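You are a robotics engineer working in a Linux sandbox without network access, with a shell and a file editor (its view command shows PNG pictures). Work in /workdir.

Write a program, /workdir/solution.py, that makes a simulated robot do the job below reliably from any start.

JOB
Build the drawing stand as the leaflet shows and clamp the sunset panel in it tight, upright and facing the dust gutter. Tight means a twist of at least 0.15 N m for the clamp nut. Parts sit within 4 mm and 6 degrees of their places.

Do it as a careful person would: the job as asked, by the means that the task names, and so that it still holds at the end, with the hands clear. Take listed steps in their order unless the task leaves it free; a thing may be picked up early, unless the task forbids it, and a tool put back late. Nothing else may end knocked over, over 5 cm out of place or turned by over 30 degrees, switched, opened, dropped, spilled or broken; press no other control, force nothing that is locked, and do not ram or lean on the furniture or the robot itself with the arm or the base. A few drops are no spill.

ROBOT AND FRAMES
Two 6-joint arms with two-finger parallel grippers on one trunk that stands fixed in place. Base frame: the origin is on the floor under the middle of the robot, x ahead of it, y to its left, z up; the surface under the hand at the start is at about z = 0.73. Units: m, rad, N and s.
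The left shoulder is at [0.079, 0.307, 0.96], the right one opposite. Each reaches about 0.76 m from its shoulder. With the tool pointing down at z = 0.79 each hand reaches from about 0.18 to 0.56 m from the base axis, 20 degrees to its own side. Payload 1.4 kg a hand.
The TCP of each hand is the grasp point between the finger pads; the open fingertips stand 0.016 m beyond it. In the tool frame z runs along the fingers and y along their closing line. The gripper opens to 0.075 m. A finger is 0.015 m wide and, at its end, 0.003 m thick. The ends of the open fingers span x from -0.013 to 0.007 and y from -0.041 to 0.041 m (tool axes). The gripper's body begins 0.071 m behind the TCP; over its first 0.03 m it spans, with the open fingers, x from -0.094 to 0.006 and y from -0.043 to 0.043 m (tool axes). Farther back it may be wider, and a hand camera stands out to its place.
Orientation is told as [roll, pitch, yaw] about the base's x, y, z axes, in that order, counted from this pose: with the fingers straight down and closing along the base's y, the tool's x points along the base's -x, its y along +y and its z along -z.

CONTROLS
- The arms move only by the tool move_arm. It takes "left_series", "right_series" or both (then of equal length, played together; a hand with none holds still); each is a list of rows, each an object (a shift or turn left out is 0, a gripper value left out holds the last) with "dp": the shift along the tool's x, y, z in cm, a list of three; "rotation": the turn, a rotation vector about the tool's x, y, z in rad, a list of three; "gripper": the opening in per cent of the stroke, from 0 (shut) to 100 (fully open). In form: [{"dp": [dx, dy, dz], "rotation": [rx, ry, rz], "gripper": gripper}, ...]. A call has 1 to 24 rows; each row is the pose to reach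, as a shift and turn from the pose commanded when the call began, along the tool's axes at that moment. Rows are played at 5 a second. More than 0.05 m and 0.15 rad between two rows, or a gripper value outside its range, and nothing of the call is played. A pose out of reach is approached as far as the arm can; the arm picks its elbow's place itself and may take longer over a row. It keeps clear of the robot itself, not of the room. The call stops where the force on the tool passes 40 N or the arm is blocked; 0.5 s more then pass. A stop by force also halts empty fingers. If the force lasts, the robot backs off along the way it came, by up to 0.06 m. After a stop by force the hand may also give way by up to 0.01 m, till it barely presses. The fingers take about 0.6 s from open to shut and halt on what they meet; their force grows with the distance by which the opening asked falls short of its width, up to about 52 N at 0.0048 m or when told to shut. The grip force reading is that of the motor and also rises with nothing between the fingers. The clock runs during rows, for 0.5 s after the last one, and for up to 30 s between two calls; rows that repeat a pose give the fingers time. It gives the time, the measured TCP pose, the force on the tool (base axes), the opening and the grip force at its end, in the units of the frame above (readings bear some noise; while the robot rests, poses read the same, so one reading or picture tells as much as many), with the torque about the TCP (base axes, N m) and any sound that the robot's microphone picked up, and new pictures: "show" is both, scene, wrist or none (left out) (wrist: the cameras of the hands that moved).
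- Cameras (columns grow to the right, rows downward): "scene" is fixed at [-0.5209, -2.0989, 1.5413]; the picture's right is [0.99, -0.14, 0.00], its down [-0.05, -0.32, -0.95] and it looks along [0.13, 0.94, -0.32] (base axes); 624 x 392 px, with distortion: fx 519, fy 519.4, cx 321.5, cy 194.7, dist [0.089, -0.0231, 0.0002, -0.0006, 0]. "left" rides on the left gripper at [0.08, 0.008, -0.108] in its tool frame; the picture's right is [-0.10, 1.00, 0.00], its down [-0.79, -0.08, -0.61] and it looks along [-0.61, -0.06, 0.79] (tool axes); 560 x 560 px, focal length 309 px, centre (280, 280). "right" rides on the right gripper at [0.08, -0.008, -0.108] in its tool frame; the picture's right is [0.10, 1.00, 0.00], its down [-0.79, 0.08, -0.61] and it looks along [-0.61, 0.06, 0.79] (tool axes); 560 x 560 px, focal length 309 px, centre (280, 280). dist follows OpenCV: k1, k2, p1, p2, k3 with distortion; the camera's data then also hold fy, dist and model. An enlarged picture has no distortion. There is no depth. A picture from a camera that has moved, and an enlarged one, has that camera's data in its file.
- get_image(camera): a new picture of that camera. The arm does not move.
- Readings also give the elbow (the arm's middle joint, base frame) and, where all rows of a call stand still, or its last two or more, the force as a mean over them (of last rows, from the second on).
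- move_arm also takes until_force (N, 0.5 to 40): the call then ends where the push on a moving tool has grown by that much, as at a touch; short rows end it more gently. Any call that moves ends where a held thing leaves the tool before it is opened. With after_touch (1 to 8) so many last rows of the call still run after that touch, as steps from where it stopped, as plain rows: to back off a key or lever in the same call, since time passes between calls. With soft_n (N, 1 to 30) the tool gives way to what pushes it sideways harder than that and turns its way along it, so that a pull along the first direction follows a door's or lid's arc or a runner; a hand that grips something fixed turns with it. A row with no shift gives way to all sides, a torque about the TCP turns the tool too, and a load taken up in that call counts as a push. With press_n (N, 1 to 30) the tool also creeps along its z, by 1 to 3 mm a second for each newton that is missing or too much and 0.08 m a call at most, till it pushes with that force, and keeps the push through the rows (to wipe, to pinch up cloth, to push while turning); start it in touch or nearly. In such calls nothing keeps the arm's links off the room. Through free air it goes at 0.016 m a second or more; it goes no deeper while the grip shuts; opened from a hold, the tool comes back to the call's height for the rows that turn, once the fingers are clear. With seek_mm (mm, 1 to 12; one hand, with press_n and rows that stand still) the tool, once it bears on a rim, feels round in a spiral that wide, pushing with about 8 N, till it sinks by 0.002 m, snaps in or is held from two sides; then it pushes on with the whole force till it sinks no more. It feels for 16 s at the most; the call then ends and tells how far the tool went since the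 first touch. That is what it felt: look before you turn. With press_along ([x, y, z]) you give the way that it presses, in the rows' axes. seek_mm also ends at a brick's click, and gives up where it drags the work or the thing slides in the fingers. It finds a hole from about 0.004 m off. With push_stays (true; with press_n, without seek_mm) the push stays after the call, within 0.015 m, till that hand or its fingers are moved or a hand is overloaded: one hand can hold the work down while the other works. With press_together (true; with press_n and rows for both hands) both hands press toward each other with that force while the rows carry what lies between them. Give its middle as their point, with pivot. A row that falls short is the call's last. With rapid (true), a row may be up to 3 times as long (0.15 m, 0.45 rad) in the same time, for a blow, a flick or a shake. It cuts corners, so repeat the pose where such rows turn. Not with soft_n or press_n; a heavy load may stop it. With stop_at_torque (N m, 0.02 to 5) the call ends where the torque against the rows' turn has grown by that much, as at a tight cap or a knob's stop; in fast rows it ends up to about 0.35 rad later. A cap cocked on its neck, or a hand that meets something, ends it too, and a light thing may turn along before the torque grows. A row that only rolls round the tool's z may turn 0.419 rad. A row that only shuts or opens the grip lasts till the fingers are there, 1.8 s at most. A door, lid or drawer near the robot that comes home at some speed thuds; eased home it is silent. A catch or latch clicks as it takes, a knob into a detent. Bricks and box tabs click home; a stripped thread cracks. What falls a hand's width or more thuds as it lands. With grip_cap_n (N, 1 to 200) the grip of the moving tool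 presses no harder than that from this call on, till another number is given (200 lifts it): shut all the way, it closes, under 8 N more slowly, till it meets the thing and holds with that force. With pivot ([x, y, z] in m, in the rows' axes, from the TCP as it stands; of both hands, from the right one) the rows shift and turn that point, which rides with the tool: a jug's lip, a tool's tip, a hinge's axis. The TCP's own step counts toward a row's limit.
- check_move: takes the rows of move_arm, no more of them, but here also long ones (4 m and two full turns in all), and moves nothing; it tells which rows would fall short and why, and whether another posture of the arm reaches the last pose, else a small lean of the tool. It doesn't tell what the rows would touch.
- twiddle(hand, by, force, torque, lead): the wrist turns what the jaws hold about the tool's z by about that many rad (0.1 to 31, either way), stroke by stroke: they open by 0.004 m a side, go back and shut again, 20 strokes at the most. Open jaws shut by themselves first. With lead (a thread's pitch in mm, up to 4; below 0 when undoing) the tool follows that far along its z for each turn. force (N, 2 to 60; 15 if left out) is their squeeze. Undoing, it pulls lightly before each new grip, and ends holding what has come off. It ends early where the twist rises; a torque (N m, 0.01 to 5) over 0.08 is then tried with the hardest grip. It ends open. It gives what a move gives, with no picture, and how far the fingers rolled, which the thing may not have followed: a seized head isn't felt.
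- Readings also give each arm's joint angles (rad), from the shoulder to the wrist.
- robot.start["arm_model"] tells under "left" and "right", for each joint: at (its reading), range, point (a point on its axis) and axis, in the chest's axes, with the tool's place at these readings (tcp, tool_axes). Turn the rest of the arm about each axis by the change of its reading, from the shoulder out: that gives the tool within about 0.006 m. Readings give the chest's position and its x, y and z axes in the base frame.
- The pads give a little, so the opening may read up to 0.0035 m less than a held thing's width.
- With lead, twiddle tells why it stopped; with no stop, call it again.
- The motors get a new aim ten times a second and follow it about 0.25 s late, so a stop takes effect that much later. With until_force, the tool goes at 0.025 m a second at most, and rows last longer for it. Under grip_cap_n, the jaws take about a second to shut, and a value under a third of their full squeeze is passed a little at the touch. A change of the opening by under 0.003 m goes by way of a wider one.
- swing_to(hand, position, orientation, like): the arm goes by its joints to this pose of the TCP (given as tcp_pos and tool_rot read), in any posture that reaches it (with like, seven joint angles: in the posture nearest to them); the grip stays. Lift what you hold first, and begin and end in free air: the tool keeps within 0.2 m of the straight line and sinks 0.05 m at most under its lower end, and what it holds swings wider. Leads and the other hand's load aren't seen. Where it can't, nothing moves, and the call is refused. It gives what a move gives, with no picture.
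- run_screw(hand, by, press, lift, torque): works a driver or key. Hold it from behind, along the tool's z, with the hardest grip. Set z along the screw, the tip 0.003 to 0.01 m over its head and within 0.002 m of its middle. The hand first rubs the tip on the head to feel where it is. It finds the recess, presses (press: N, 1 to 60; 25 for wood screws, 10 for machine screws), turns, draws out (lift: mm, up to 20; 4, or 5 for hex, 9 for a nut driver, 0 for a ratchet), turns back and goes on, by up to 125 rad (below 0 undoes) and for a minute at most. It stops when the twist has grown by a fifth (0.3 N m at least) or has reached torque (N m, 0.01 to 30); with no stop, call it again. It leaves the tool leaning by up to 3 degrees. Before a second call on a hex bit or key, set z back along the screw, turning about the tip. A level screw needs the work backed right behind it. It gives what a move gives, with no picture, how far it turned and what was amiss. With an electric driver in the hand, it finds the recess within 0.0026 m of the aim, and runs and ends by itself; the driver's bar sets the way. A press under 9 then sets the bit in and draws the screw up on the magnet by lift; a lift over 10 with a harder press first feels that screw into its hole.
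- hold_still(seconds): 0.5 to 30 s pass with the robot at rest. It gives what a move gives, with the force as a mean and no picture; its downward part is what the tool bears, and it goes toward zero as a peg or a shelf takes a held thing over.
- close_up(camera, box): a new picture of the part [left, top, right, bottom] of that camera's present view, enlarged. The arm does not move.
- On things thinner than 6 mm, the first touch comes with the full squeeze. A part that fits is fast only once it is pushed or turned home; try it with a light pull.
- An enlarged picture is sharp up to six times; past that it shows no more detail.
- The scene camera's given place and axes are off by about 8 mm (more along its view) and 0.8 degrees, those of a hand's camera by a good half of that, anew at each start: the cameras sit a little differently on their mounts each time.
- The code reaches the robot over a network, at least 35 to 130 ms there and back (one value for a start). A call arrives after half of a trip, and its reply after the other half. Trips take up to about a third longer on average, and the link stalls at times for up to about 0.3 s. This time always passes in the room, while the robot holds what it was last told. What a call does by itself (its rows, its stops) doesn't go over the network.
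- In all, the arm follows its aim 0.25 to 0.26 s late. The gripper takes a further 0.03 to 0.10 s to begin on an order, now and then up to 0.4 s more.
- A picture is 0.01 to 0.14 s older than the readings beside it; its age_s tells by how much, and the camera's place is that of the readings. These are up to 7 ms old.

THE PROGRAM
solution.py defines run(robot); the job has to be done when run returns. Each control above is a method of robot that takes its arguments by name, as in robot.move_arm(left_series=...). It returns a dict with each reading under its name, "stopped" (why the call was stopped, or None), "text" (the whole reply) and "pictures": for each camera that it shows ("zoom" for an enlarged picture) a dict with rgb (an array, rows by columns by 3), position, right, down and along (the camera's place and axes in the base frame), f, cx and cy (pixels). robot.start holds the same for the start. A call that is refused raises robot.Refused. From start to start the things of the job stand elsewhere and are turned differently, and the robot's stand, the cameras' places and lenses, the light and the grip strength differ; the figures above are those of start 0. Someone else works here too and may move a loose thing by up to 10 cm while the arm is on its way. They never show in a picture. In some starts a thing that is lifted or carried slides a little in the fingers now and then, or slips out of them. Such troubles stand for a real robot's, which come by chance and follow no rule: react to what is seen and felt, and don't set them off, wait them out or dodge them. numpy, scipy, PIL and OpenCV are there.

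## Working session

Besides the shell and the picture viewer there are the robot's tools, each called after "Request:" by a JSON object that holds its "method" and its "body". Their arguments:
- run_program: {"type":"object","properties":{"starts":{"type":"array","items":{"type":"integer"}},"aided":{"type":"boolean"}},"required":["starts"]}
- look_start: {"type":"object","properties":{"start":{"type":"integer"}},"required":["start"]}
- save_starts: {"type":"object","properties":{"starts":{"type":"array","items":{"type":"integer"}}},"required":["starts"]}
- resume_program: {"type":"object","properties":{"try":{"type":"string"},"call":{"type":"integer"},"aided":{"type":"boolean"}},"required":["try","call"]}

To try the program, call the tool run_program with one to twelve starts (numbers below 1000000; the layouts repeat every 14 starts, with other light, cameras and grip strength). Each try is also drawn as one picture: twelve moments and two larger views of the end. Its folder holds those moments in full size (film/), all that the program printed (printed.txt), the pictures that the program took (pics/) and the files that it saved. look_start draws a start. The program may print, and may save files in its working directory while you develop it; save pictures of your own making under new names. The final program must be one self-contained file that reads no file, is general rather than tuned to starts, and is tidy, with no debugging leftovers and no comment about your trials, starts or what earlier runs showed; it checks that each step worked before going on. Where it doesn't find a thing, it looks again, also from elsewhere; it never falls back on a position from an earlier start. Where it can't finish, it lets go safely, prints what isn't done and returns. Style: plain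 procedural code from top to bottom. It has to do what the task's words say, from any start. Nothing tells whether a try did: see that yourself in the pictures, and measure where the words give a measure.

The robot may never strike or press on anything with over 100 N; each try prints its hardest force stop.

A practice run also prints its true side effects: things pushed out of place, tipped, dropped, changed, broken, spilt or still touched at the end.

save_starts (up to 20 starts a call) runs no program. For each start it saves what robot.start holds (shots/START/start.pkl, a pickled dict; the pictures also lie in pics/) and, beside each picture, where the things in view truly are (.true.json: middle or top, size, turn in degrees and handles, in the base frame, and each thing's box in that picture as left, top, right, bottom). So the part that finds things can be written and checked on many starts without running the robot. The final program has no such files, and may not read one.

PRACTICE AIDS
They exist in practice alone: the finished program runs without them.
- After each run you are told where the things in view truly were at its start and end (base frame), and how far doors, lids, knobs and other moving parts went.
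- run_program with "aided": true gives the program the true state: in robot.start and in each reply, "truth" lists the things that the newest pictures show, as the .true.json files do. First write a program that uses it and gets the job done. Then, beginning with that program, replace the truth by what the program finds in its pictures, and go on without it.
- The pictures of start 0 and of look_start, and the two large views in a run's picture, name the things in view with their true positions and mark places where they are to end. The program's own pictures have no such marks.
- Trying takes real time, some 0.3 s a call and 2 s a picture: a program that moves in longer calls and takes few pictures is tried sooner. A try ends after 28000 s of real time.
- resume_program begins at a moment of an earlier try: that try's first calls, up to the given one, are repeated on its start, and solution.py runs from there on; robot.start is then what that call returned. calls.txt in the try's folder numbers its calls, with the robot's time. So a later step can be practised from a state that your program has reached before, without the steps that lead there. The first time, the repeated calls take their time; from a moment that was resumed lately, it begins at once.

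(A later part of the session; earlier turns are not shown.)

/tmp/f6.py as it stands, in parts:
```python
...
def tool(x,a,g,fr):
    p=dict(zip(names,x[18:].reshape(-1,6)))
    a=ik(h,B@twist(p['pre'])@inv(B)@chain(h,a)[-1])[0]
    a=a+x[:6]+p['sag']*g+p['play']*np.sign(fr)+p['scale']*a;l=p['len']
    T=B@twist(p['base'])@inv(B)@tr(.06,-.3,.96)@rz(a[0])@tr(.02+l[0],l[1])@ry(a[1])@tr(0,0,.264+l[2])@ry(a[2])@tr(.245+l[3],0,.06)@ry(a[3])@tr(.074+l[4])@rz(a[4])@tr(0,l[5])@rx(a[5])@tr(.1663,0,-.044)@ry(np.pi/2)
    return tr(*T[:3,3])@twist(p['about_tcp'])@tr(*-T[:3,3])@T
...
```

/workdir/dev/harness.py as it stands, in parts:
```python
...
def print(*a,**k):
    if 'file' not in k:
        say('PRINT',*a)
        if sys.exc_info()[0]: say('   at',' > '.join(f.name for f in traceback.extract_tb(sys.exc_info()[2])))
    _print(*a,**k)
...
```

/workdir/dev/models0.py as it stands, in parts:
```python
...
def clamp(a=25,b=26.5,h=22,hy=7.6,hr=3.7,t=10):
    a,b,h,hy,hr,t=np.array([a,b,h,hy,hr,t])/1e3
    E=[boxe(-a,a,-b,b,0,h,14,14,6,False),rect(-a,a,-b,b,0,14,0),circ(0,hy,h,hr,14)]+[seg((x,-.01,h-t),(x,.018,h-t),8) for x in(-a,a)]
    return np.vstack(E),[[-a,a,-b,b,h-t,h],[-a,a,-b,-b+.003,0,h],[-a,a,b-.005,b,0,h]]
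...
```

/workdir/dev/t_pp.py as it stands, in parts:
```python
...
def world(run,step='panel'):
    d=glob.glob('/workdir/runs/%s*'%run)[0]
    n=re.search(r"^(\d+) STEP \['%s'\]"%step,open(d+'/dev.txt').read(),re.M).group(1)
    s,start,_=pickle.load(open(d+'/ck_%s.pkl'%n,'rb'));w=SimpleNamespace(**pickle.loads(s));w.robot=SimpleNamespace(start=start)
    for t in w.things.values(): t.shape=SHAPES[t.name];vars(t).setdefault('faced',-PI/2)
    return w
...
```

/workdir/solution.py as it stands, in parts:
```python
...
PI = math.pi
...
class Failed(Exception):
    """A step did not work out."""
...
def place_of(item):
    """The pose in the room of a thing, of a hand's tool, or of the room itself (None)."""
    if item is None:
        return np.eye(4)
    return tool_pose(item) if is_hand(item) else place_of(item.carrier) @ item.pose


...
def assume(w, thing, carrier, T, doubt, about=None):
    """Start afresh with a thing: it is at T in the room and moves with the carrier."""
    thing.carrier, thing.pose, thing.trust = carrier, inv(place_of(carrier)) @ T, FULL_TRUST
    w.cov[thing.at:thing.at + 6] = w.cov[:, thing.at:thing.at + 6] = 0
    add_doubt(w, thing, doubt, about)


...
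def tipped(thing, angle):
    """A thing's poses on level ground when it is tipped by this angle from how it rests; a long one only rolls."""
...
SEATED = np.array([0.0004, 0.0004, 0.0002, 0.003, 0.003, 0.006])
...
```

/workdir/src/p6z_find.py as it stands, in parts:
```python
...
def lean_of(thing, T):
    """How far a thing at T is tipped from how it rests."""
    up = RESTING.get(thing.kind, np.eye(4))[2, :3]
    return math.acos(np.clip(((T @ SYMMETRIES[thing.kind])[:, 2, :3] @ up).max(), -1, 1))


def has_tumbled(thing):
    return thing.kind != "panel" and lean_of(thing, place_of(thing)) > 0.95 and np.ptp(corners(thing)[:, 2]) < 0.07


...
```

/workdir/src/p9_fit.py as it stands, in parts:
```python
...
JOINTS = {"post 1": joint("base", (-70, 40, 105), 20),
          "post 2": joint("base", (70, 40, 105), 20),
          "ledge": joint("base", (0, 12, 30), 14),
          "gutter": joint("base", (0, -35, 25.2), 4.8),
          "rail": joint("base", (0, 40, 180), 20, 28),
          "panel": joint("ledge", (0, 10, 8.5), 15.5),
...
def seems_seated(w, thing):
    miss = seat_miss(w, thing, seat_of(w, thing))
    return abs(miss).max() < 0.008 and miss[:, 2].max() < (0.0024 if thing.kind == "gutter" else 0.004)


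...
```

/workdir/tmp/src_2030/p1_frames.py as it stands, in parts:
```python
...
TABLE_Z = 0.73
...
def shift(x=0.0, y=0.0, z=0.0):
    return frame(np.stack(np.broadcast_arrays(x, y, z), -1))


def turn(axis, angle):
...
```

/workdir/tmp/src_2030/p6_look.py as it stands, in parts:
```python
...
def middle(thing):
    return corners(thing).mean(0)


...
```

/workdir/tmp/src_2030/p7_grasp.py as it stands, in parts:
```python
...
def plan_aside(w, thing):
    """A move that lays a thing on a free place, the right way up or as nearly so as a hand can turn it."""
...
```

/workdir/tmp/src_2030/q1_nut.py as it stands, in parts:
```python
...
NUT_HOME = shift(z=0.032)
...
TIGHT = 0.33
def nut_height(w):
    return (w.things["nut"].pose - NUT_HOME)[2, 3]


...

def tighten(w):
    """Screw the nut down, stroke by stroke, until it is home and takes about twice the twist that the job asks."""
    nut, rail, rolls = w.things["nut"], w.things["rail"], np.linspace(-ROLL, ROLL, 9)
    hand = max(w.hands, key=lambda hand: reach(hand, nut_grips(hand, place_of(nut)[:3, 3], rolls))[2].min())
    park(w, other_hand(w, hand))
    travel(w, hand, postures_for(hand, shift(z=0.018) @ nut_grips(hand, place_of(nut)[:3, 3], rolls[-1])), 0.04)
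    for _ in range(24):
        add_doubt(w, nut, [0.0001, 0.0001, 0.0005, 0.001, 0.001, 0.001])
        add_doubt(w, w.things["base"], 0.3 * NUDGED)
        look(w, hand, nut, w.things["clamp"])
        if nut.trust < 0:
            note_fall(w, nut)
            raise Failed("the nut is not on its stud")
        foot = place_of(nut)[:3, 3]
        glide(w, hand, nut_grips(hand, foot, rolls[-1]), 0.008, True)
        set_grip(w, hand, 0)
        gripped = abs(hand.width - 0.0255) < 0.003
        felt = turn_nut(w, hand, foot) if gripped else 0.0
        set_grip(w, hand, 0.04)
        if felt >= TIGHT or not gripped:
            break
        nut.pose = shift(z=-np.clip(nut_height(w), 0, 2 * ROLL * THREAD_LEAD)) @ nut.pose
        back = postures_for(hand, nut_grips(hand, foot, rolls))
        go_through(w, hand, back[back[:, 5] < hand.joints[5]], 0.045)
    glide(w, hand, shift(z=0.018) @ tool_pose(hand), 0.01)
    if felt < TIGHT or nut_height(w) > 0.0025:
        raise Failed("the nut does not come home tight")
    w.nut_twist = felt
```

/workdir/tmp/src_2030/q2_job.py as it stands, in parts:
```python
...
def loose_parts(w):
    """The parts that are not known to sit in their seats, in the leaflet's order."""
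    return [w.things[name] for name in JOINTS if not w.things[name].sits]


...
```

```bash
cd /workdir; cp -r src tmp/src_2040; python - <<'E'
p='src/q1_nut.py'; s=open(p).read()
def sub(a,b):
    global s
    assert s.count(a)==1,a
    s=s.replace(a,b)
sub('''def tighten(w):
''','''def note_upside_down(w, nut):
    """A nut with its collar on top does not take the thread and slides down to the clamp. It has to be turned over."""
    print("Trouble: the nut is upside down")
    assume(w, nut, None, place_of(w.things["rail"]) @ NUT_HOME @ tipped(nut, PI)[0], 4 * SEATED)
    nut.sits = nut.fell = False


def tighten(w):
''')
sub('''nut, rail, rolls = w.things["nut"], w.things["rail"], np''','''nut, rolls = w.things["nut"], np''')
sub('''        gripped = abs(hand.width - 0.0255) < 0.003
''','''        gripped, on_collar = abs(hand.width - 0.0255) < 0.003, abs(hand.width - 0.016) < 0.003
''')
sub('''    if felt < TIGHT or nut_height(w) > 0.0025:
        raise Failed("the nut does not come home tight")
    w.nut_twist = felt
''','''    if on_collar:
        note_upside_down(w, nut)
    elif felt < TIGHT or nut_height(w) > 0.0025:
        raise Failed("the nut does not come home tight")
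    else:
        w.nut_twist = felt
''')
open(p,'w').write(s)
E
./mk.sh && ./chk.sh; diff tmp/final_2040.py solution.py; sed -n 98,106p src/p2_models.py; cat dev/e1.py | head -70; ls runs/057_start8*/ | head -40; sed -n '/^def plan_aside/,/^def take/p' src/p7_grasp.py; sed -n '/^def put_down/,$p' src/p7_grasp.py; grep -l "pickle\|load" dev/t_*.py | xargs ls -t | head -1 | xargs head -20
```

```text
undefined: set()
2477a2478,2484
> def note_upside_down(w, nut):
>     """A nut with its collar on top does not take the thread and slides down to the clamp. It has to be turned over."""
>     print("Trouble: the nut is upside down")
>     assume(w, nut, None, place_of(w.things["rail"]) @ NUT_HOME @ tipped(nut, PI)[0], 4 * SEATED)
>     nut.sits = nut.fell = False
> 
> 
2480c2487
<     nut, rail, rolls = w.things["nut"], w.things["rail"], np.linspace(-ROLL, ROLL, 9)
---
>     nut, rolls = w.things["nut"], np.linspace(-ROLL, ROLL, 9)
2494c2501
<         gripped = abs(hand.width - 0.0255) < 0.003
---
>         gripped, on_collar = abs(hand.width - 0.0255) < 0.003, abs(hand.width - 0.016) < 0.003
2503c2510,2512
<     if felt < TIGHT or nut_height(w) > 0.0025:
---
>     if on_collar:
>         note_upside_down(w, nut)
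>     elif felt < TIGHT or nut_height(w) > 0.0025:
2505c2514,2515
<     w.nut_twist = felt
---
>     else:
>         w.nut_twist = felt
def nut_shape():
    edges = [circle(0, 0, 14, 13.2, 24), circle(0, 0, 14, 4.2, 12), circle(0, 0, 4, 13.5, 24), circle(0, 0, 0, 9.2, 16),
             rod(0, 0, 4, 14, 13.7, 4)]
    corners = 12.8 * np.exp(1j * np.radians([15, 30, 45, 60, 75]))
    return shape(edges, [[-c.real, c.real, -c.imag, c.imag, 4, 14] for c in corners] + [[-8, 8, -4, 4, 0, 4], [-4, 4, -8, 8, 0, 4]])


def block_shape():
    body = [-70, 70, -35, 35, 0, 28]
def experiment(robot): real_run(Proxy(robot))
runs/057_start80/:
calls.txt
film
film.png
pics
printed.txt
solution.py

runs/057_start81/:
calls.txt
film
film.png
pics
printed.txt
solution.py

runs/057_start82/:
calls.txt
film
film.png
pics
printed.txt
solution.py

runs/057_start83/:
calls.txt
film
film.png
pics
printed.txt
solution.py
def plan_aside(w, thing):
    """A move that lays a thing on a free place, the right way up or as nearly so as a hand can turn it."""
    takes, no_fitting = all_takes(w, thing), np.full((2, len(GRIPS[thing.kind].costs)), np.inf)
    for lying in ways_to_lay(thing):
        move = plan_stop(w, thing, takes, lying, place_of(thing), no_fitting)
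        if np.isfinite(move.cost):
            return move
    raise Failed(f"no hand can take the {thing.name} where it lies")


def plan_move(w, thing):
    """How to bring a part to its seat: at once, or by way of a resting place (then the move's `seat` is None)."""
    fit, parent = JOINTS[thing.name], place_of(parent_of(w, thing))
    grips, takes, goal = GRIPS[thing.kind], all_takes(w, thing), parent @ fit.seat
    best, final_costs = SimpleNamespace(cost=np.inf, goal=goal), np.full((2, len(grips.costs)), np.inf)
    for symmetry in SYMMETRIES[thing.kind]:
        costs = [cost_to_fit(w, hand, thing, goal @ symmetry) for hand in w.hands]
        final_costs[:, grips.fitting] = np.minimum(final_costs[:, grips.fitting], costs)
        best = min(best, best_move(takes, costs, [grips.fitting] * 2, goal @ symmetry), key=lambda move: move.cost)
    best.seat = inv(parent) @ best.goal
    if best.cost > 2.5 and thing.kind != "panel":
        best = min(best, plan_stop(w, thing, takes, tipped(thing, 0)[0], goal, final_costs), key=lambda move: move.cost)
    if not np.isfinite(best.cost):
        raise Failed(f"no hand can bring the {thing.name} from where it is to the stand")
    return best


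def drawn_into_reach(hand, T, grip):
    """The posture that grips the panel squarely once its side edge has been drawn round as little as is needed."""
    hinge = frame((T @ shift(-grip[0, 3]))[:3, 3])
    tools = hinge @ turn(Z, 0.6 * PANEL_SKEWS[:, 0]) @ inv(hinge) @ T @ grip
    costs = reach_cost(hand, tools, shift(z=0.035) @ tools) + 10 * abs(PANEL_SKEWS[:, 0])
    if not np.isfinite(costs.min()):
        raise Failed("the panel is too far away")
    return postures_for(hand, tools[costs.argmin()])


def take(w, thing, move):
def put_down(w, thing, goal):
    """Lay a held thing down. One that leans is set firmly on its edge, and falls over that when it is let go."""
    hand, leans = thing.carrier, lean_of(thing, goal) > 0.3
    travel(w, hand, postures_for(hand, shift(z=0.035) @ goal @ inv(thing.pose)))
    look(w, hand, thing)
    glide(w, hand, shift(z=-0.001 if leans else 0.001) @ goal @ inv(thing.pose), 0.006)
    assume(w, thing, None, goal, JUST_PUT)
    if leans:
        note_fall(w, thing)
    let_go(w, hand, thing)
    if not leans:
        look(w, hand, thing)


def put_aside(w, thing):
    """Lay a held thing on the nearest free place that its grip allows."""
    hand = thing.carrier
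    for lying in ways_to_lay(thing):
        places = resting_places(w, thing, lying)
        costs = reach_cost(hand, places @ inv(thing.pose)) + norm(places[:, :3, 3] - middle(thing), axis=1)
        for place in places[np.argsort(costs)[:60]]:
            if np.isfinite(cost_to_put(w, hand, thing, place, [thing.moves[-1].grip], 0.04)[0]):
                put_down(w, thing, place)
                return
    raise Failed(f"there is no place to lay the {thing.name} down")


from t_pp import *
from t_pp import world
import common,os
from PIL import Image
d='/workdir/runs/057_start75/pics/'
def pic(f):
    p=json.load(open(f));p['rgb']=np.array(Image.open(f.replace('.json','.png')).convert('RGB'));return p
fs=sorted(glob.glob(d+'*.json'));start=world('056_start68').robot.start
def replay(w,files):
    def la(w,spread):
        for f in files:
            h=w.hands['right' in f];o=other_hand(w,h);p=pic(f);h.width=o.width=.075
            note_joints(w,o,np.array([0.35*o.side,-0.35,0.2,1.25,0,0]));note_joints(w,h,solve_chain(h.shoulder,picture_pose(p)@inv(h.given_mount))[0]);v=new_view(w,h,p)
            if not h.sees_fingers: h.sees_fingers=follow_fingers(w,v)
            v.weights={n:min(witness(w.things[n],f),f.good) for n,f in follow_things(w,v).items()};V.append(v);yield v
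        common.look_around=lambda *a:sys.exit('second round')
    V=[];common.look_around=la;survey(w);return V
def fd(w,t,v,least):
    t0=time.time();r=find(w,t,v,least);print('FIND',t.name,'least %.2f'%least,r and '%.2f'%r,is_known(t) and (middle(t)*1e3,place_of(t)[:3,0],place_of(t)[:3,2]),'%.0fs'%(time.time()-t0));return r
common.find=fd
```

```bash
cd /workdir/dev; head -14 t_pp.py | cut -c1-240; ls ../runs/056_start68 | tr '\n' ' '; sed -n '/^def all_takes/,/^def plan_stop/p' ../src/p7_grasp.py | head -70; sed -n '/^def cost_to_take/,/^def /p' ../src/p7_grasp.py
cat > t_inv.py <<'E'
from t_pp import *
from t_pp import world
for bx,by in ((.316,-.099),(.329,-.096)):
    w=world('056_start68')
    assume(w,w.things['base'],None,shift(bx,by,TABLE_Z)@turn(Z,-PI/2),SEATED)
    for n,j in JOINTS.items():
        t=w.things[n]; assume(w,t,w.things[j.parent],place_of(w.things[j.parent])@j.seat,SEATED); t.sits=True
    nut=w.things['nut']; note_upside_down(w,nut)
    print(middle(nut),has_tumbled(nut),seems_seated(w,nut),[t.name for t in loose_parts(w)])
    t0=time.time()
    try:
        m=plan_aside(w,nut); print(m.hand.name,m.cost,m.seat,m.opening,'\n',m.tool.round(3),'\n',m.goal.round(3),lean_of(nut,m.goal),time.time()-t0)
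    except Failed as e: print('F',e)
E
timeout 90 python t_inv.py
```

```text
from common import *
import pickle,re
def world(run,step='panel'):
    d=glob.glob('/workdir/runs/%s*'%run)[0]
    n=re.search(r"^(\d+) STEP \['%s'\]"%step,open(d+'/dev.txt').read(),re.M).group(1)
    s,start,_=pickle.load(open(d+'/ck_%s.pkl'%n,'rb'));w=SimpleNamespace(**pickle.loads(s));w.robot=SimpleNamespace(start=start)
    for t in w.things.values(): t.shape=SHAPES[t.name];vars(t).setdefault('faced',-PI/2)
    return w
if __name__=='__main__':
  for run in ['056_start68','056_start69','056_start70','056_start71','056_start72','056_start73','056_start74','056_start79','055_start62']:
    w=world(run);P=w.things['panel'];g=GRIPS['panel'];goal=place_of(parent_of(w,P))@JOINTS['panel'].seat
    print(run,'panel',place_of(P)[:3,3]*1e3,'base',w.things['base'].pose[:3,3]*1e3,'board',w.things['board'].pose[:3,3]*1e3)
    if run[-2:] in('68','62'):
      for h in w.hands:
calls.txt ck_0.pkl ck_102.pkl ck_133.pkl ck_135.pkl ck_167.pkl ck_169.pkl ck_209.pkl ck_236.pkl ck_238.pkl ck_26.pkl ck_277.pkl ck_279.pkl ck_317.pkl ck_333.pkl ck_368.pkl ck_370.pkl ck_412.pkl ck_414.pkl ck_44.pkl ck_445.pkl ck_447.pkl ck_478.pkl ck_505.pkl ck_510.pkl ck_64.pkl dev.txt film film.png ov pics printed.txt solution.py def all_takes(w, thing):
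    if has_toppled(thing):
        return [(hand, ways_to_scoop(w, hand, place_of(thing), slice(None))) for hand in w.hands]
    skews = PANEL_SKEWS if thing.kind == "panel" else SKEWS
    return [(hand, ways_to_take(w, hand, thing, place_of(thing), slice(None), skews)) for hand in w.hands]


def ways_to_lay(thing):
    """How a thing may hang over level ground when it is let go, the most upright first."""
    return [lying for lean in LEANS for lying in tipped(thing, lean)]


def plan_stop(w, thing, takes, lying, near, final_costs):
Trouble: the nut is upside down
[ 0.36 -0.1   0.95] True False ['nut']
right 23.599025574426616 None 0.0546075 
 [[-0.42 -0.11  0.9   0.34]
 [-0.05  0.99  0.1  -0.1 ]
 [-0.91  0.   -0.42  0.95]
 [ 0.    0.    0.    1.  ]] 
 [[-1.   -0.    0.    0.32]
 [ 0.   -0.    1.   -0.27]
 [ 0.    1.    0.    0.74]
 [ 0.    0.    0.    1.  ]] 1.5707963267948966 5.443141937255859
Trouble: the nut is upside down
[ 0.37 -0.1   0.95] True False ['nut']
right 23.238582074587256 None 0.0546075 
 [[-0.17  0.15  0.97  0.36]
 [ 0.03  0.99 -0.15 -0.1 ]
 [-0.98  0.   -0.17  0.95]
 [ 0.    0.    0.    1.  ]] 
 [[-1.   -0.    0.    0.46]
 [ 0.   -0.    1.   -0.09]
 [ 0.    1.    0.    0.75]
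 [ 0.    0.    0.    1.  ]] 1.5707963267948966 4.818428039550781
```

Request:
{"method": "run_program", "body": {"starts": [91,92,93,94], "aided": false}}

```text
start 91: the program ran to its end; ended at 1105 s after 580 calls; force stops 0; side effects: none; picture: runs/064_start91/film.png
truly, at the start (base frame, m): stand base middle [0.351, 0.027, 0.759], turned 47.0 degrees; stand post middle [0.417, -0.225, 0.748], turned -180.0 degrees; stand post middle [0.473, -0.225, 0.748], turned -180.0 degrees; head rail middle [0.529, -0.225, 0.762], turned -90.0 degrees; grooved ledge middle [0.408, 0.335, 0.751], turned 103.0 degrees; dust gutter middle [0.563, 0.075, 0.749], turned -83.0 degrees; sunset panel middle [0.609, -0.175, 0.829], turned -90.0 degrees; panel clamp middle [0.509, 0.321, 0.75], turned -75.0 degrees; clamp nut middle [0.661, -0.394, 0.737], turned -137.0 degrees; press nut middle [0.435, 0.45, 0.737], turned -90.0 degrees; press nut middle [0.435, 0.52, 0.737], turned -90.0 degrees; rammer middle [0.502, 0.433, 0.756], turned -90.0 degrees; rammer middle [0.502, 0.485, 0.756], turned -90.0 degrees; rammer holder middle [0.525, 0.485, 0.74], turned -90.0 degrees; rammer middle [0.548, 0.459, 0.756], turned -90.0 degrees; rammer middle [0.548, 0.511, 0.756], turned -90.0 degrees
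truly, at the end (base frame, m): stand base middle [0.315, -0.097, 0.752], turned -93.0 degrees; stand post middle [0.35, -0.169, 0.835], turned -94.0 degrees; stand post middle [0.359, -0.029, 0.835], turned -94.0 degrees; head rail middle [0.354, -0.099, 0.933], turned -94.0 degrees; grooved ledge middle [0.327, -0.097, 0.772], turned -94.0 degrees; dust gutter middle [0.279, -0.095, 0.765], turned 87.0 degrees; sunset panel middle [0.337, -0.096, 0.85], turned -94.0 degrees; panel clamp middle [0.347, -0.097, 0.931], turned -94.0 degrees; clamp nut middle [0.354, -0.099, 0.949], turned -110.0 degrees; press nut middle [0.435, 0.45, 0.737], turned -90.0 degrees; rammer middle [0.502, 0.433, 0.756], turned -90.0 degrees; press nut middle [0.435, 0.52, 0.737], turned -90.0 degrees; rammer middle [0.502, 0.485, 0.756], turned -90.0 degrees; rammer middle [0.502, 0.537, 0.756], turned -90.0 degrees; rammer middle [0.548, 0.459, 0.756], turned -90.0 degrees; rammer holder middle [0.525, 0.485, 0.74], turned -90.0 degrees
Trouble: the gutter is not where it was
The stand is built and the panel is clamped; the nut took 0.39 N m.

start 92: the program ran to its end; ended at 1377 s after 799 calls; force stops 0; side effects: none; picture: runs/064_start92/film.png
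truly, at the start (base frame, m): stand base middle [0.509, 0.11, 0.761], turned 6.0 degrees; stand post middle [0.477, -0.123, 0.748], turned 180.0 degrees; stand post middle [0.533, -0.123, 0.748], turned 180.0 degrees; head rail middle [0.573, -0.328, 0.753], turned 161.0 degrees; grooved ledge middle [0.349, 0.39, 0.742], turned -89.0 degrees; dust gutter middle [0.557, 0.387, 0.749], turned -90.0 degrees; sunset panel middle [0.669, -0.074, 0.829], turned -90.0 degrees; panel clamp middle [0.665, 0.327, 0.75], turned -117.0 degrees; press nut middle [0.485, 0.55, 0.737], turned -90.0 degrees; press nut middle [0.485, 0.62, 0.737], turned -90.0 degrees; rammer middle [0.552, 0.533, 0.756], turned -90.0 degrees; rammer middle [0.552, 0.585, 0.756], turned -90.0 degrees; rammer middle [0.552, 0.637, 0.756], turned -90.0 degrees; rammer holder middle [0.575, 0.585, 0.74], turned -90.0 degrees; rammer middle [0.598, 0.559, 0.756], turned -90.0 degrees; rammer middle [0.598, 0.611, 0.756], turned -90.0 degrees
truly, at the end (base frame, m): stand base middle [0.33, -0.098, 0.752], turned -90.0 degrees; stand post middle [0.371, -0.167, 0.835], turned -91.0 degrees; stand post middle [0.37, -0.027, 0.835], turned -91.0 degrees; head rail middle [0.37, -0.097, 0.934], turned -90.0 degrees; grooved ledge middle [0.342, -0.097, 0.772], turned -90.0 degrees; dust gutter middle [0.295, -0.097, 0.765], turned 90.0 degrees; sunset panel middle [0.352, -0.097, 0.85], turned -90.0 degrees; panel clamp middle [0.362, -0.097, 0.931], turned -90.0 degrees; clamp nut middle [0.37, -0.097, 0.949], turned -118.0 degrees; press nut middle [0.485, 0.55, 0.737], turned -90.0 degrees; rammer middle [0.552, 0.533, 0.756], turned -90.0 degrees
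Trouble: the base is not where it was
Trouble: the hands lost their hold on the base
Trouble: the hands lost their hold on the base
Trouble: the hands lost their hold on the base
Trouble: the ledge slipped out of the fingers
The stand is built and the panel is clamped; the nut took 0.38 N m.

start 93: the program ran to its end; ended at 1021 s after 541 calls; force stops 0; side effects: none; picture: runs/064_start93/film.png
truly, at the start (base frame, m): stand base middle [0.417, 0.059, 0.76], turned -176.0 degrees; stand post middle [0.462, -0.186, 0.748], turned -180.0 degrees; stand post middle [0.518, -0.186, 0.748], turned -180.0 degrees; head rail middle [0.629, -0.323, 0.761], turned 36.0 degrees; grooved ledge middle [0.416, 0.253, 0.749], turned 53.0 degrees; dust gutter middle [0.556, 0.279, 0.749], turned 107.0 degrees; sunset panel middle [0.654, -0.136, 0.829], turned -90.0 degrees; panel clamp middle [0.463, 0.398, 0.75], turned 138.0 degrees; clamp nut middle [0.499, -0.304, 0.746], turned 127.0 degrees; press nut middle [0.485, 0.5, 0.737], turned -90.0 degrees; press nut middle [0.485, 0.57, 0.737], turned -90.0 degrees; rammer middle [0.552, 0.483, 0.756], turned -90.0 degrees; rammer middle [0.552, 0.535, 0.756], turned -90.0 degrees; rammer holder middle [0.575, 0.535, 0.74], turned -90.0 degrees; rammer middle [0.598, 0.509, 0.756], turned -90.0 degrees; rammer middle [0.598, 0.561, 0.756], turned -90.0 degrees
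truly, at the end (base frame, m): stand base middle [0.329, -0.098, 0.752], turned -88.0 degrees; stand post middle [0.371, -0.167, 0.835], turned 91.0 degrees; stand post middle [0.367, -0.027, 0.835], turned -90.0 degrees; head rail middle [0.369, -0.096, 0.933], turned 91.0 degrees; grooved ledge middle [0.341, -0.098, 0.772], turned -89.0 degrees; dust gutter middle [0.295, -0.099, 0.765], turned -88.0 degrees; sunset panel middle [0.351, -0.1, 0.85], turned -89.0 degrees; panel clamp middle [0.361, -0.096, 0.931], turned -88.0 degrees; clamp nut middle [0.369, -0.096, 0.949], turned -160.0 degrees; press nut middle [0.485, 0.5, 0.737], turned -90.0 degrees; rammer middle [0.552, 0.483, 0.756], turned -90.0 degrees; rammer middle [0.552, 0.535, 0.756], turned -90.0 degrees
The stand is built and the panel is clamped; the nut took 0.38 N m.

start 94: the program ran to its end; ended at 1196 s after 641 calls; force stops 0; side effects: none; picture: runs/064_start94/film.png
truly, at the start (base frame, m): stand base middle [0.432, 0.056, 0.761], turned 174.0 degrees; stand post middle [0.467, -0.175, 0.748], turned -180.0 degrees; stand post middle [0.523, -0.175, 0.748], turned -180.0 degrees; head rail middle [0.652, -0.334, 0.759], turned -46.0 degrees; grooved ledge middle [0.426, 0.393, 0.75], turned -130.0 degrees; dust gutter middle [0.545, 0.335, 0.749], turned -90.0 degrees; sunset panel middle [0.659, -0.125, 0.829], turned -90.0 degrees; panel clamp middle [0.672, 0.154, 0.75], turned 159.0 degrees; clamp nut middle [0.387, -0.079, 0.737], turned -166.0 degrees
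truly, at the end (base frame, m): stand base middle [0.332, -0.097, 0.752], turned -90.0 degrees; stand post middle [0.371, -0.168, 0.835], turned -91.0 degrees; stand post middle [0.372, -0.027, 0.835], turned -91.0 degrees; head rail middle [0.372, -0.097, 0.934], turned 89.0 degrees; grooved ledge middle [0.344, -0.097, 0.772], turned -91.0 degrees; dust gutter middle [0.297, -0.096, 0.765], turned -91.0 degrees; sunset panel middle [0.354, -0.095, 0.85], turned -91.0 degrees; panel clamp middle [0.364, -0.097, 0.931], turned -91.0 degrees; clamp nut middle [0.372, -0.097, 0.949], turned -126.0 degrees; press nut middle [0.485, 0.5, 0.737], turned -90.0 degrees; rammer middle [0.552, 0.483, 0.756], turned -90.0 degrees; press nut middle [0.485, 0.57, 0.737], turned -90.0 degrees; rammer middle [0.552, 0.535, 0.756], turned -90.0 degrees
Trouble: the gutter slipped out of the fingers
The stand is built and the panel is clamped; the nut took 0.39 N m.
```

Request:
{"method": "run_program", "body": {"starts": [95,96], "aided": false}}

```text
start 95: the program ran to its end; ended at 1142 s after 636 calls; force stops 0; side effects: none; picture: runs/065_start95/film.png
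truly, at the start (base frame, m): stand base middle [0.433, 0.035, 0.761], turned 179.0 degrees; stand post middle [0.417, -0.275, 0.748], turned -180.0 degrees; stand post middle [0.473, -0.275, 0.748], turned -180.0 degrees; head rail middle [0.529, -0.275, 0.762], turned -90.0 degrees; grooved ledge middle [0.34, 0.257, 0.748], turned 0.0 degrees; dust gutter middle [0.559, 0.247, 0.749], turned 105.0 degrees; sunset panel middle [0.609, -0.225, 0.829], turned -90.0 degrees; panel clamp middle [0.328, 0.158, 0.741], turned 40.0 degrees; clamp nut middle [0.512, -0.494, 0.737], turned 98.0 degrees; slotted block middle [0.607, -0.225, 0.753], turned -90.0 degrees
truly, at the end (base frame, m): stand base middle [0.314, -0.096, 0.752], turned -88.0 degrees; stand post middle [0.357, -0.165, 0.835], turned -89.0 degrees; stand post middle [0.352, -0.025, 0.835], turned -89.0 degrees; head rail middle [0.354, -0.095, 0.934], turned -89.0 degrees; grooved ledge middle [0.326, -0.096, 0.772], turned -88.0 degrees; dust gutter middle [0.28, -0.098, 0.765], turned -88.0 degrees; sunset panel middle [0.336, -0.095, 0.85], turned -89.0 degrees; panel clamp middle [0.346, -0.094, 0.931], turned -88.0 degrees; clamp nut middle [0.354, -0.095, 0.949], turned -37.0 degrees; press nut middle [0.435, 0.4, 0.737], turned -90.0 degrees; press nut middle [0.435, 0.47, 0.737], turned -90.0 degrees; rammer middle [0.502, 0.383, 0.756], turned -90.0 degrees; rammer middle [0.502, 0.435, 0.756], turned -90.0 degrees; rammer middle [0.502, 0.487, 0.756], turned -90.0 degrees; rammer middle [0.548, 0.409, 0.756], turned -90.0 degrees; rammer holder middle [0.525, 0.435, 0.74], turned -90.0 degrees
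Trouble: the ledge is not where it was
The stand is built and the panel is clamped; the nut took 0.45 N m.

start 96: the program ran to its end; ended at 1112 s after 601 calls; force stops 0; side effects: none; picture: runs/065_start96/film.png
truly, at the start (base frame, m): stand base middle [0.439, -0.037, 0.761], turned 16.0 degrees; stand post middle [0.467, -0.275, 0.748], turned -180.0 degrees; stand post middle [0.523, -0.275, 0.748], turned -180.0 degrees; head rail middle [0.745, -0.348, 0.762], turned 94.0 degrees; grooved ledge middle [0.477, 0.235, 0.751], turned -90.0 degrees; dust gutter middle [0.598, 0.248, 0.749], turned -106.0 degrees; sunset panel middle [0.659, -0.225, 0.829], turned -90.0 degrees; panel clamp middle [0.359, 0.212, 0.741], turned -99.0 degrees; clamp nut middle [0.549, -0.407, 0.739], turned 103.0 degrees; slotted block middle [0.657, -0.225, 0.753], turned -90.0 degrees
truly, at the end (base frame, m): stand base middle [0.328, -0.1, 0.752], turned -90.0 degrees; stand post middle [0.368, -0.17, 0.835], turned 89.0 degrees; stand post middle [0.369, -0.03, 0.835], turned -91.0 degrees; head rail middle [0.368, -0.099, 0.933], turned -90.0 degrees; grooved ledge middle [0.34, -0.1, 0.772], turned -90.0 degrees; dust gutter middle [0.293, -0.1, 0.765], turned -90.0 degrees; sunset panel middle [0.35, -0.1, 0.85], turned -91.0 degrees; panel clamp middle [0.361, -0.099, 0.931], turned -90.0 degrees; clamp nut middle [0.368, -0.099, 0.949], turned 83.0 degrees; press nut middle [0.485, 0.4, 0.737], turned -90.0 degrees; press nut middle [0.485, 0.47, 0.737], turned -90.0 degrees; rammer middle [0.552, 0.383, 0.756], turned -90.0 degrees; rammer middle [0.552, 0.435, 0.756], turned -90.0 degrees; rammer middle [0.552, 0.487, 0.756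], turned -90.0 degrees
Trouble: a pose is out of the right arm's reach
The stand is built and the panel is clamped; the nut took 0.40 N m.
```

```bash
cd /workdir; cmp solution.py runs/064_start91/solution.py && echo same; grep -n "open(\|pickle\|truth\|import " solution.py; python - <<'E'
import glob,os
from PIL import Image, ImageDraw
S=300; runs=[glob.glob('runs/06[245]_start%d'%s)[0] for s in range(87,97)]
im=Image.new('RGB',(5*S,4*S))
for i,d in enumerate(runs):
    pics=sorted(glob.glob(d+'/pics/*.png'),key=lambda p:int(os.path.basename(p).split('_')[0]))
    z=[p for p in pics if 'zoom' in p][-1]
    for k,p in enumerate((z,pics[-1])):
        t=Image.open(p).convert('RGB').rotate(180).resize((S,S)); ImageDraw.Draw(t).text((4,4),d[5:]+' '+os.path.basename(p),fill='yellow')
        im.paste(t,(i%5*S,(i//5*2+k)*S))
im.save('tmp/ends.png')
E
```

```text
same
7:import itertools
8:import math
9:from types import SimpleNamespace
11:import cv2
12:import numpy as np
13:from scipy.sparse.csgraph import dijkstra
14:from scipy.spatial.transform import Rotation
```

View /workdir/tmp/ends.png

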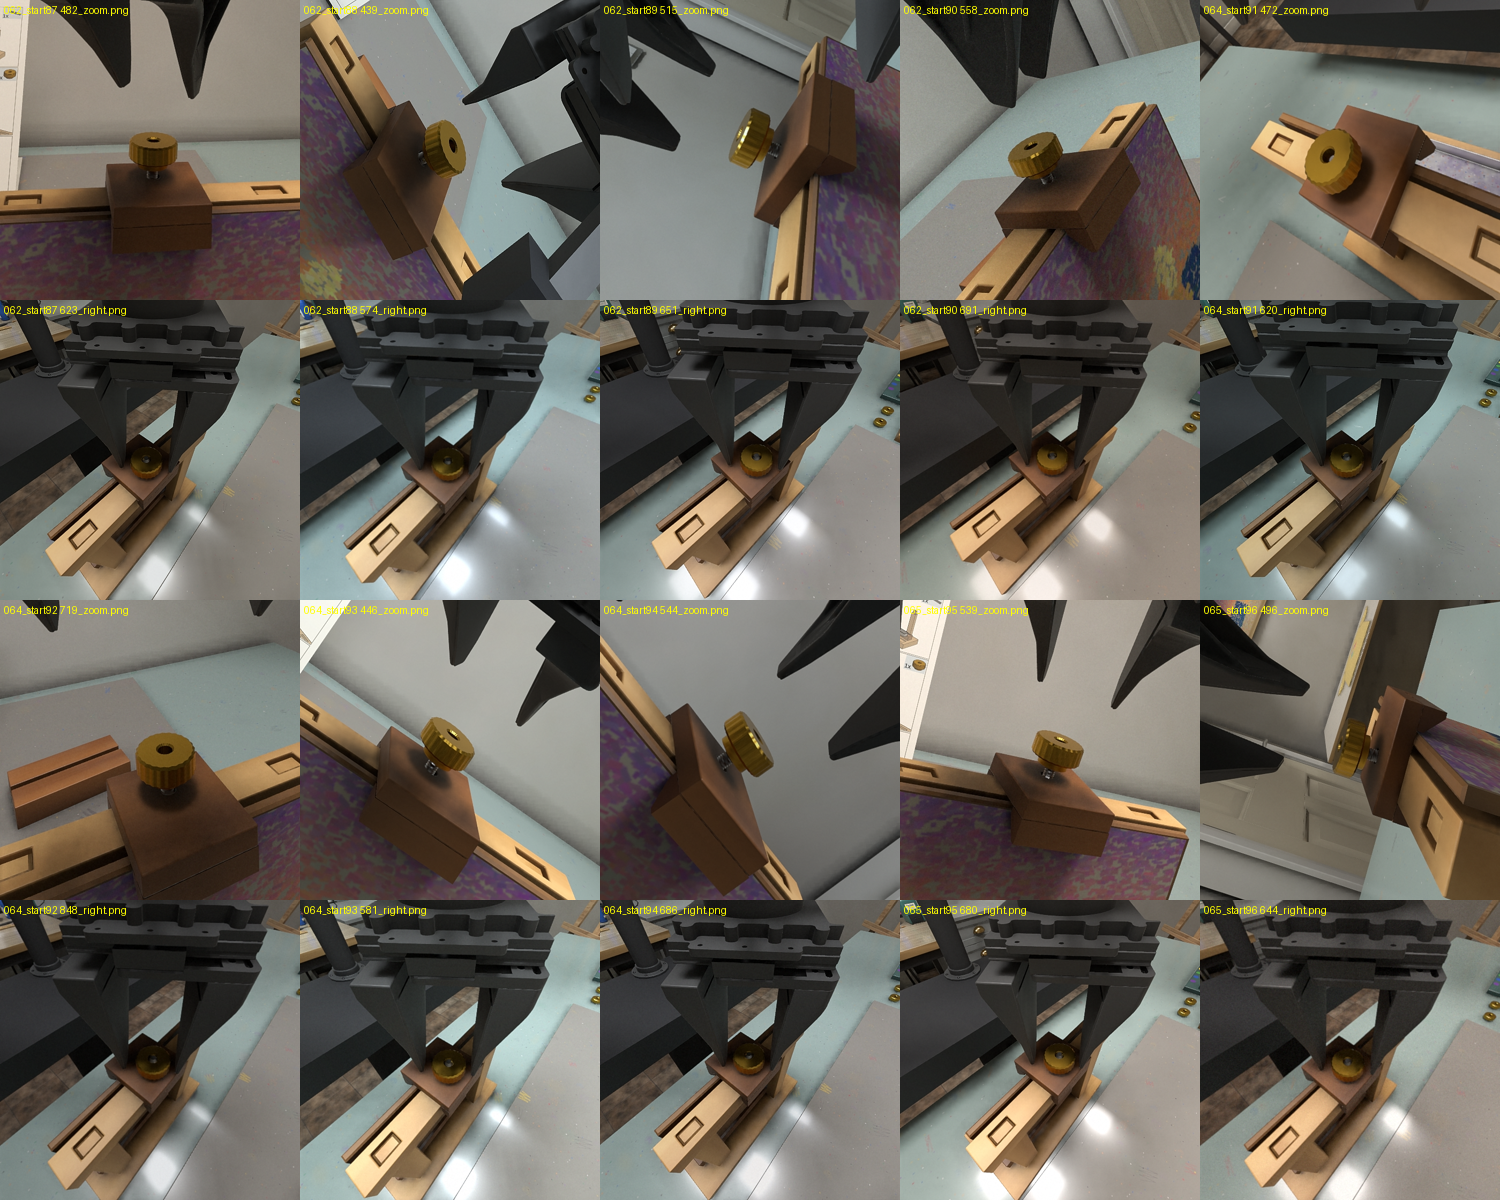

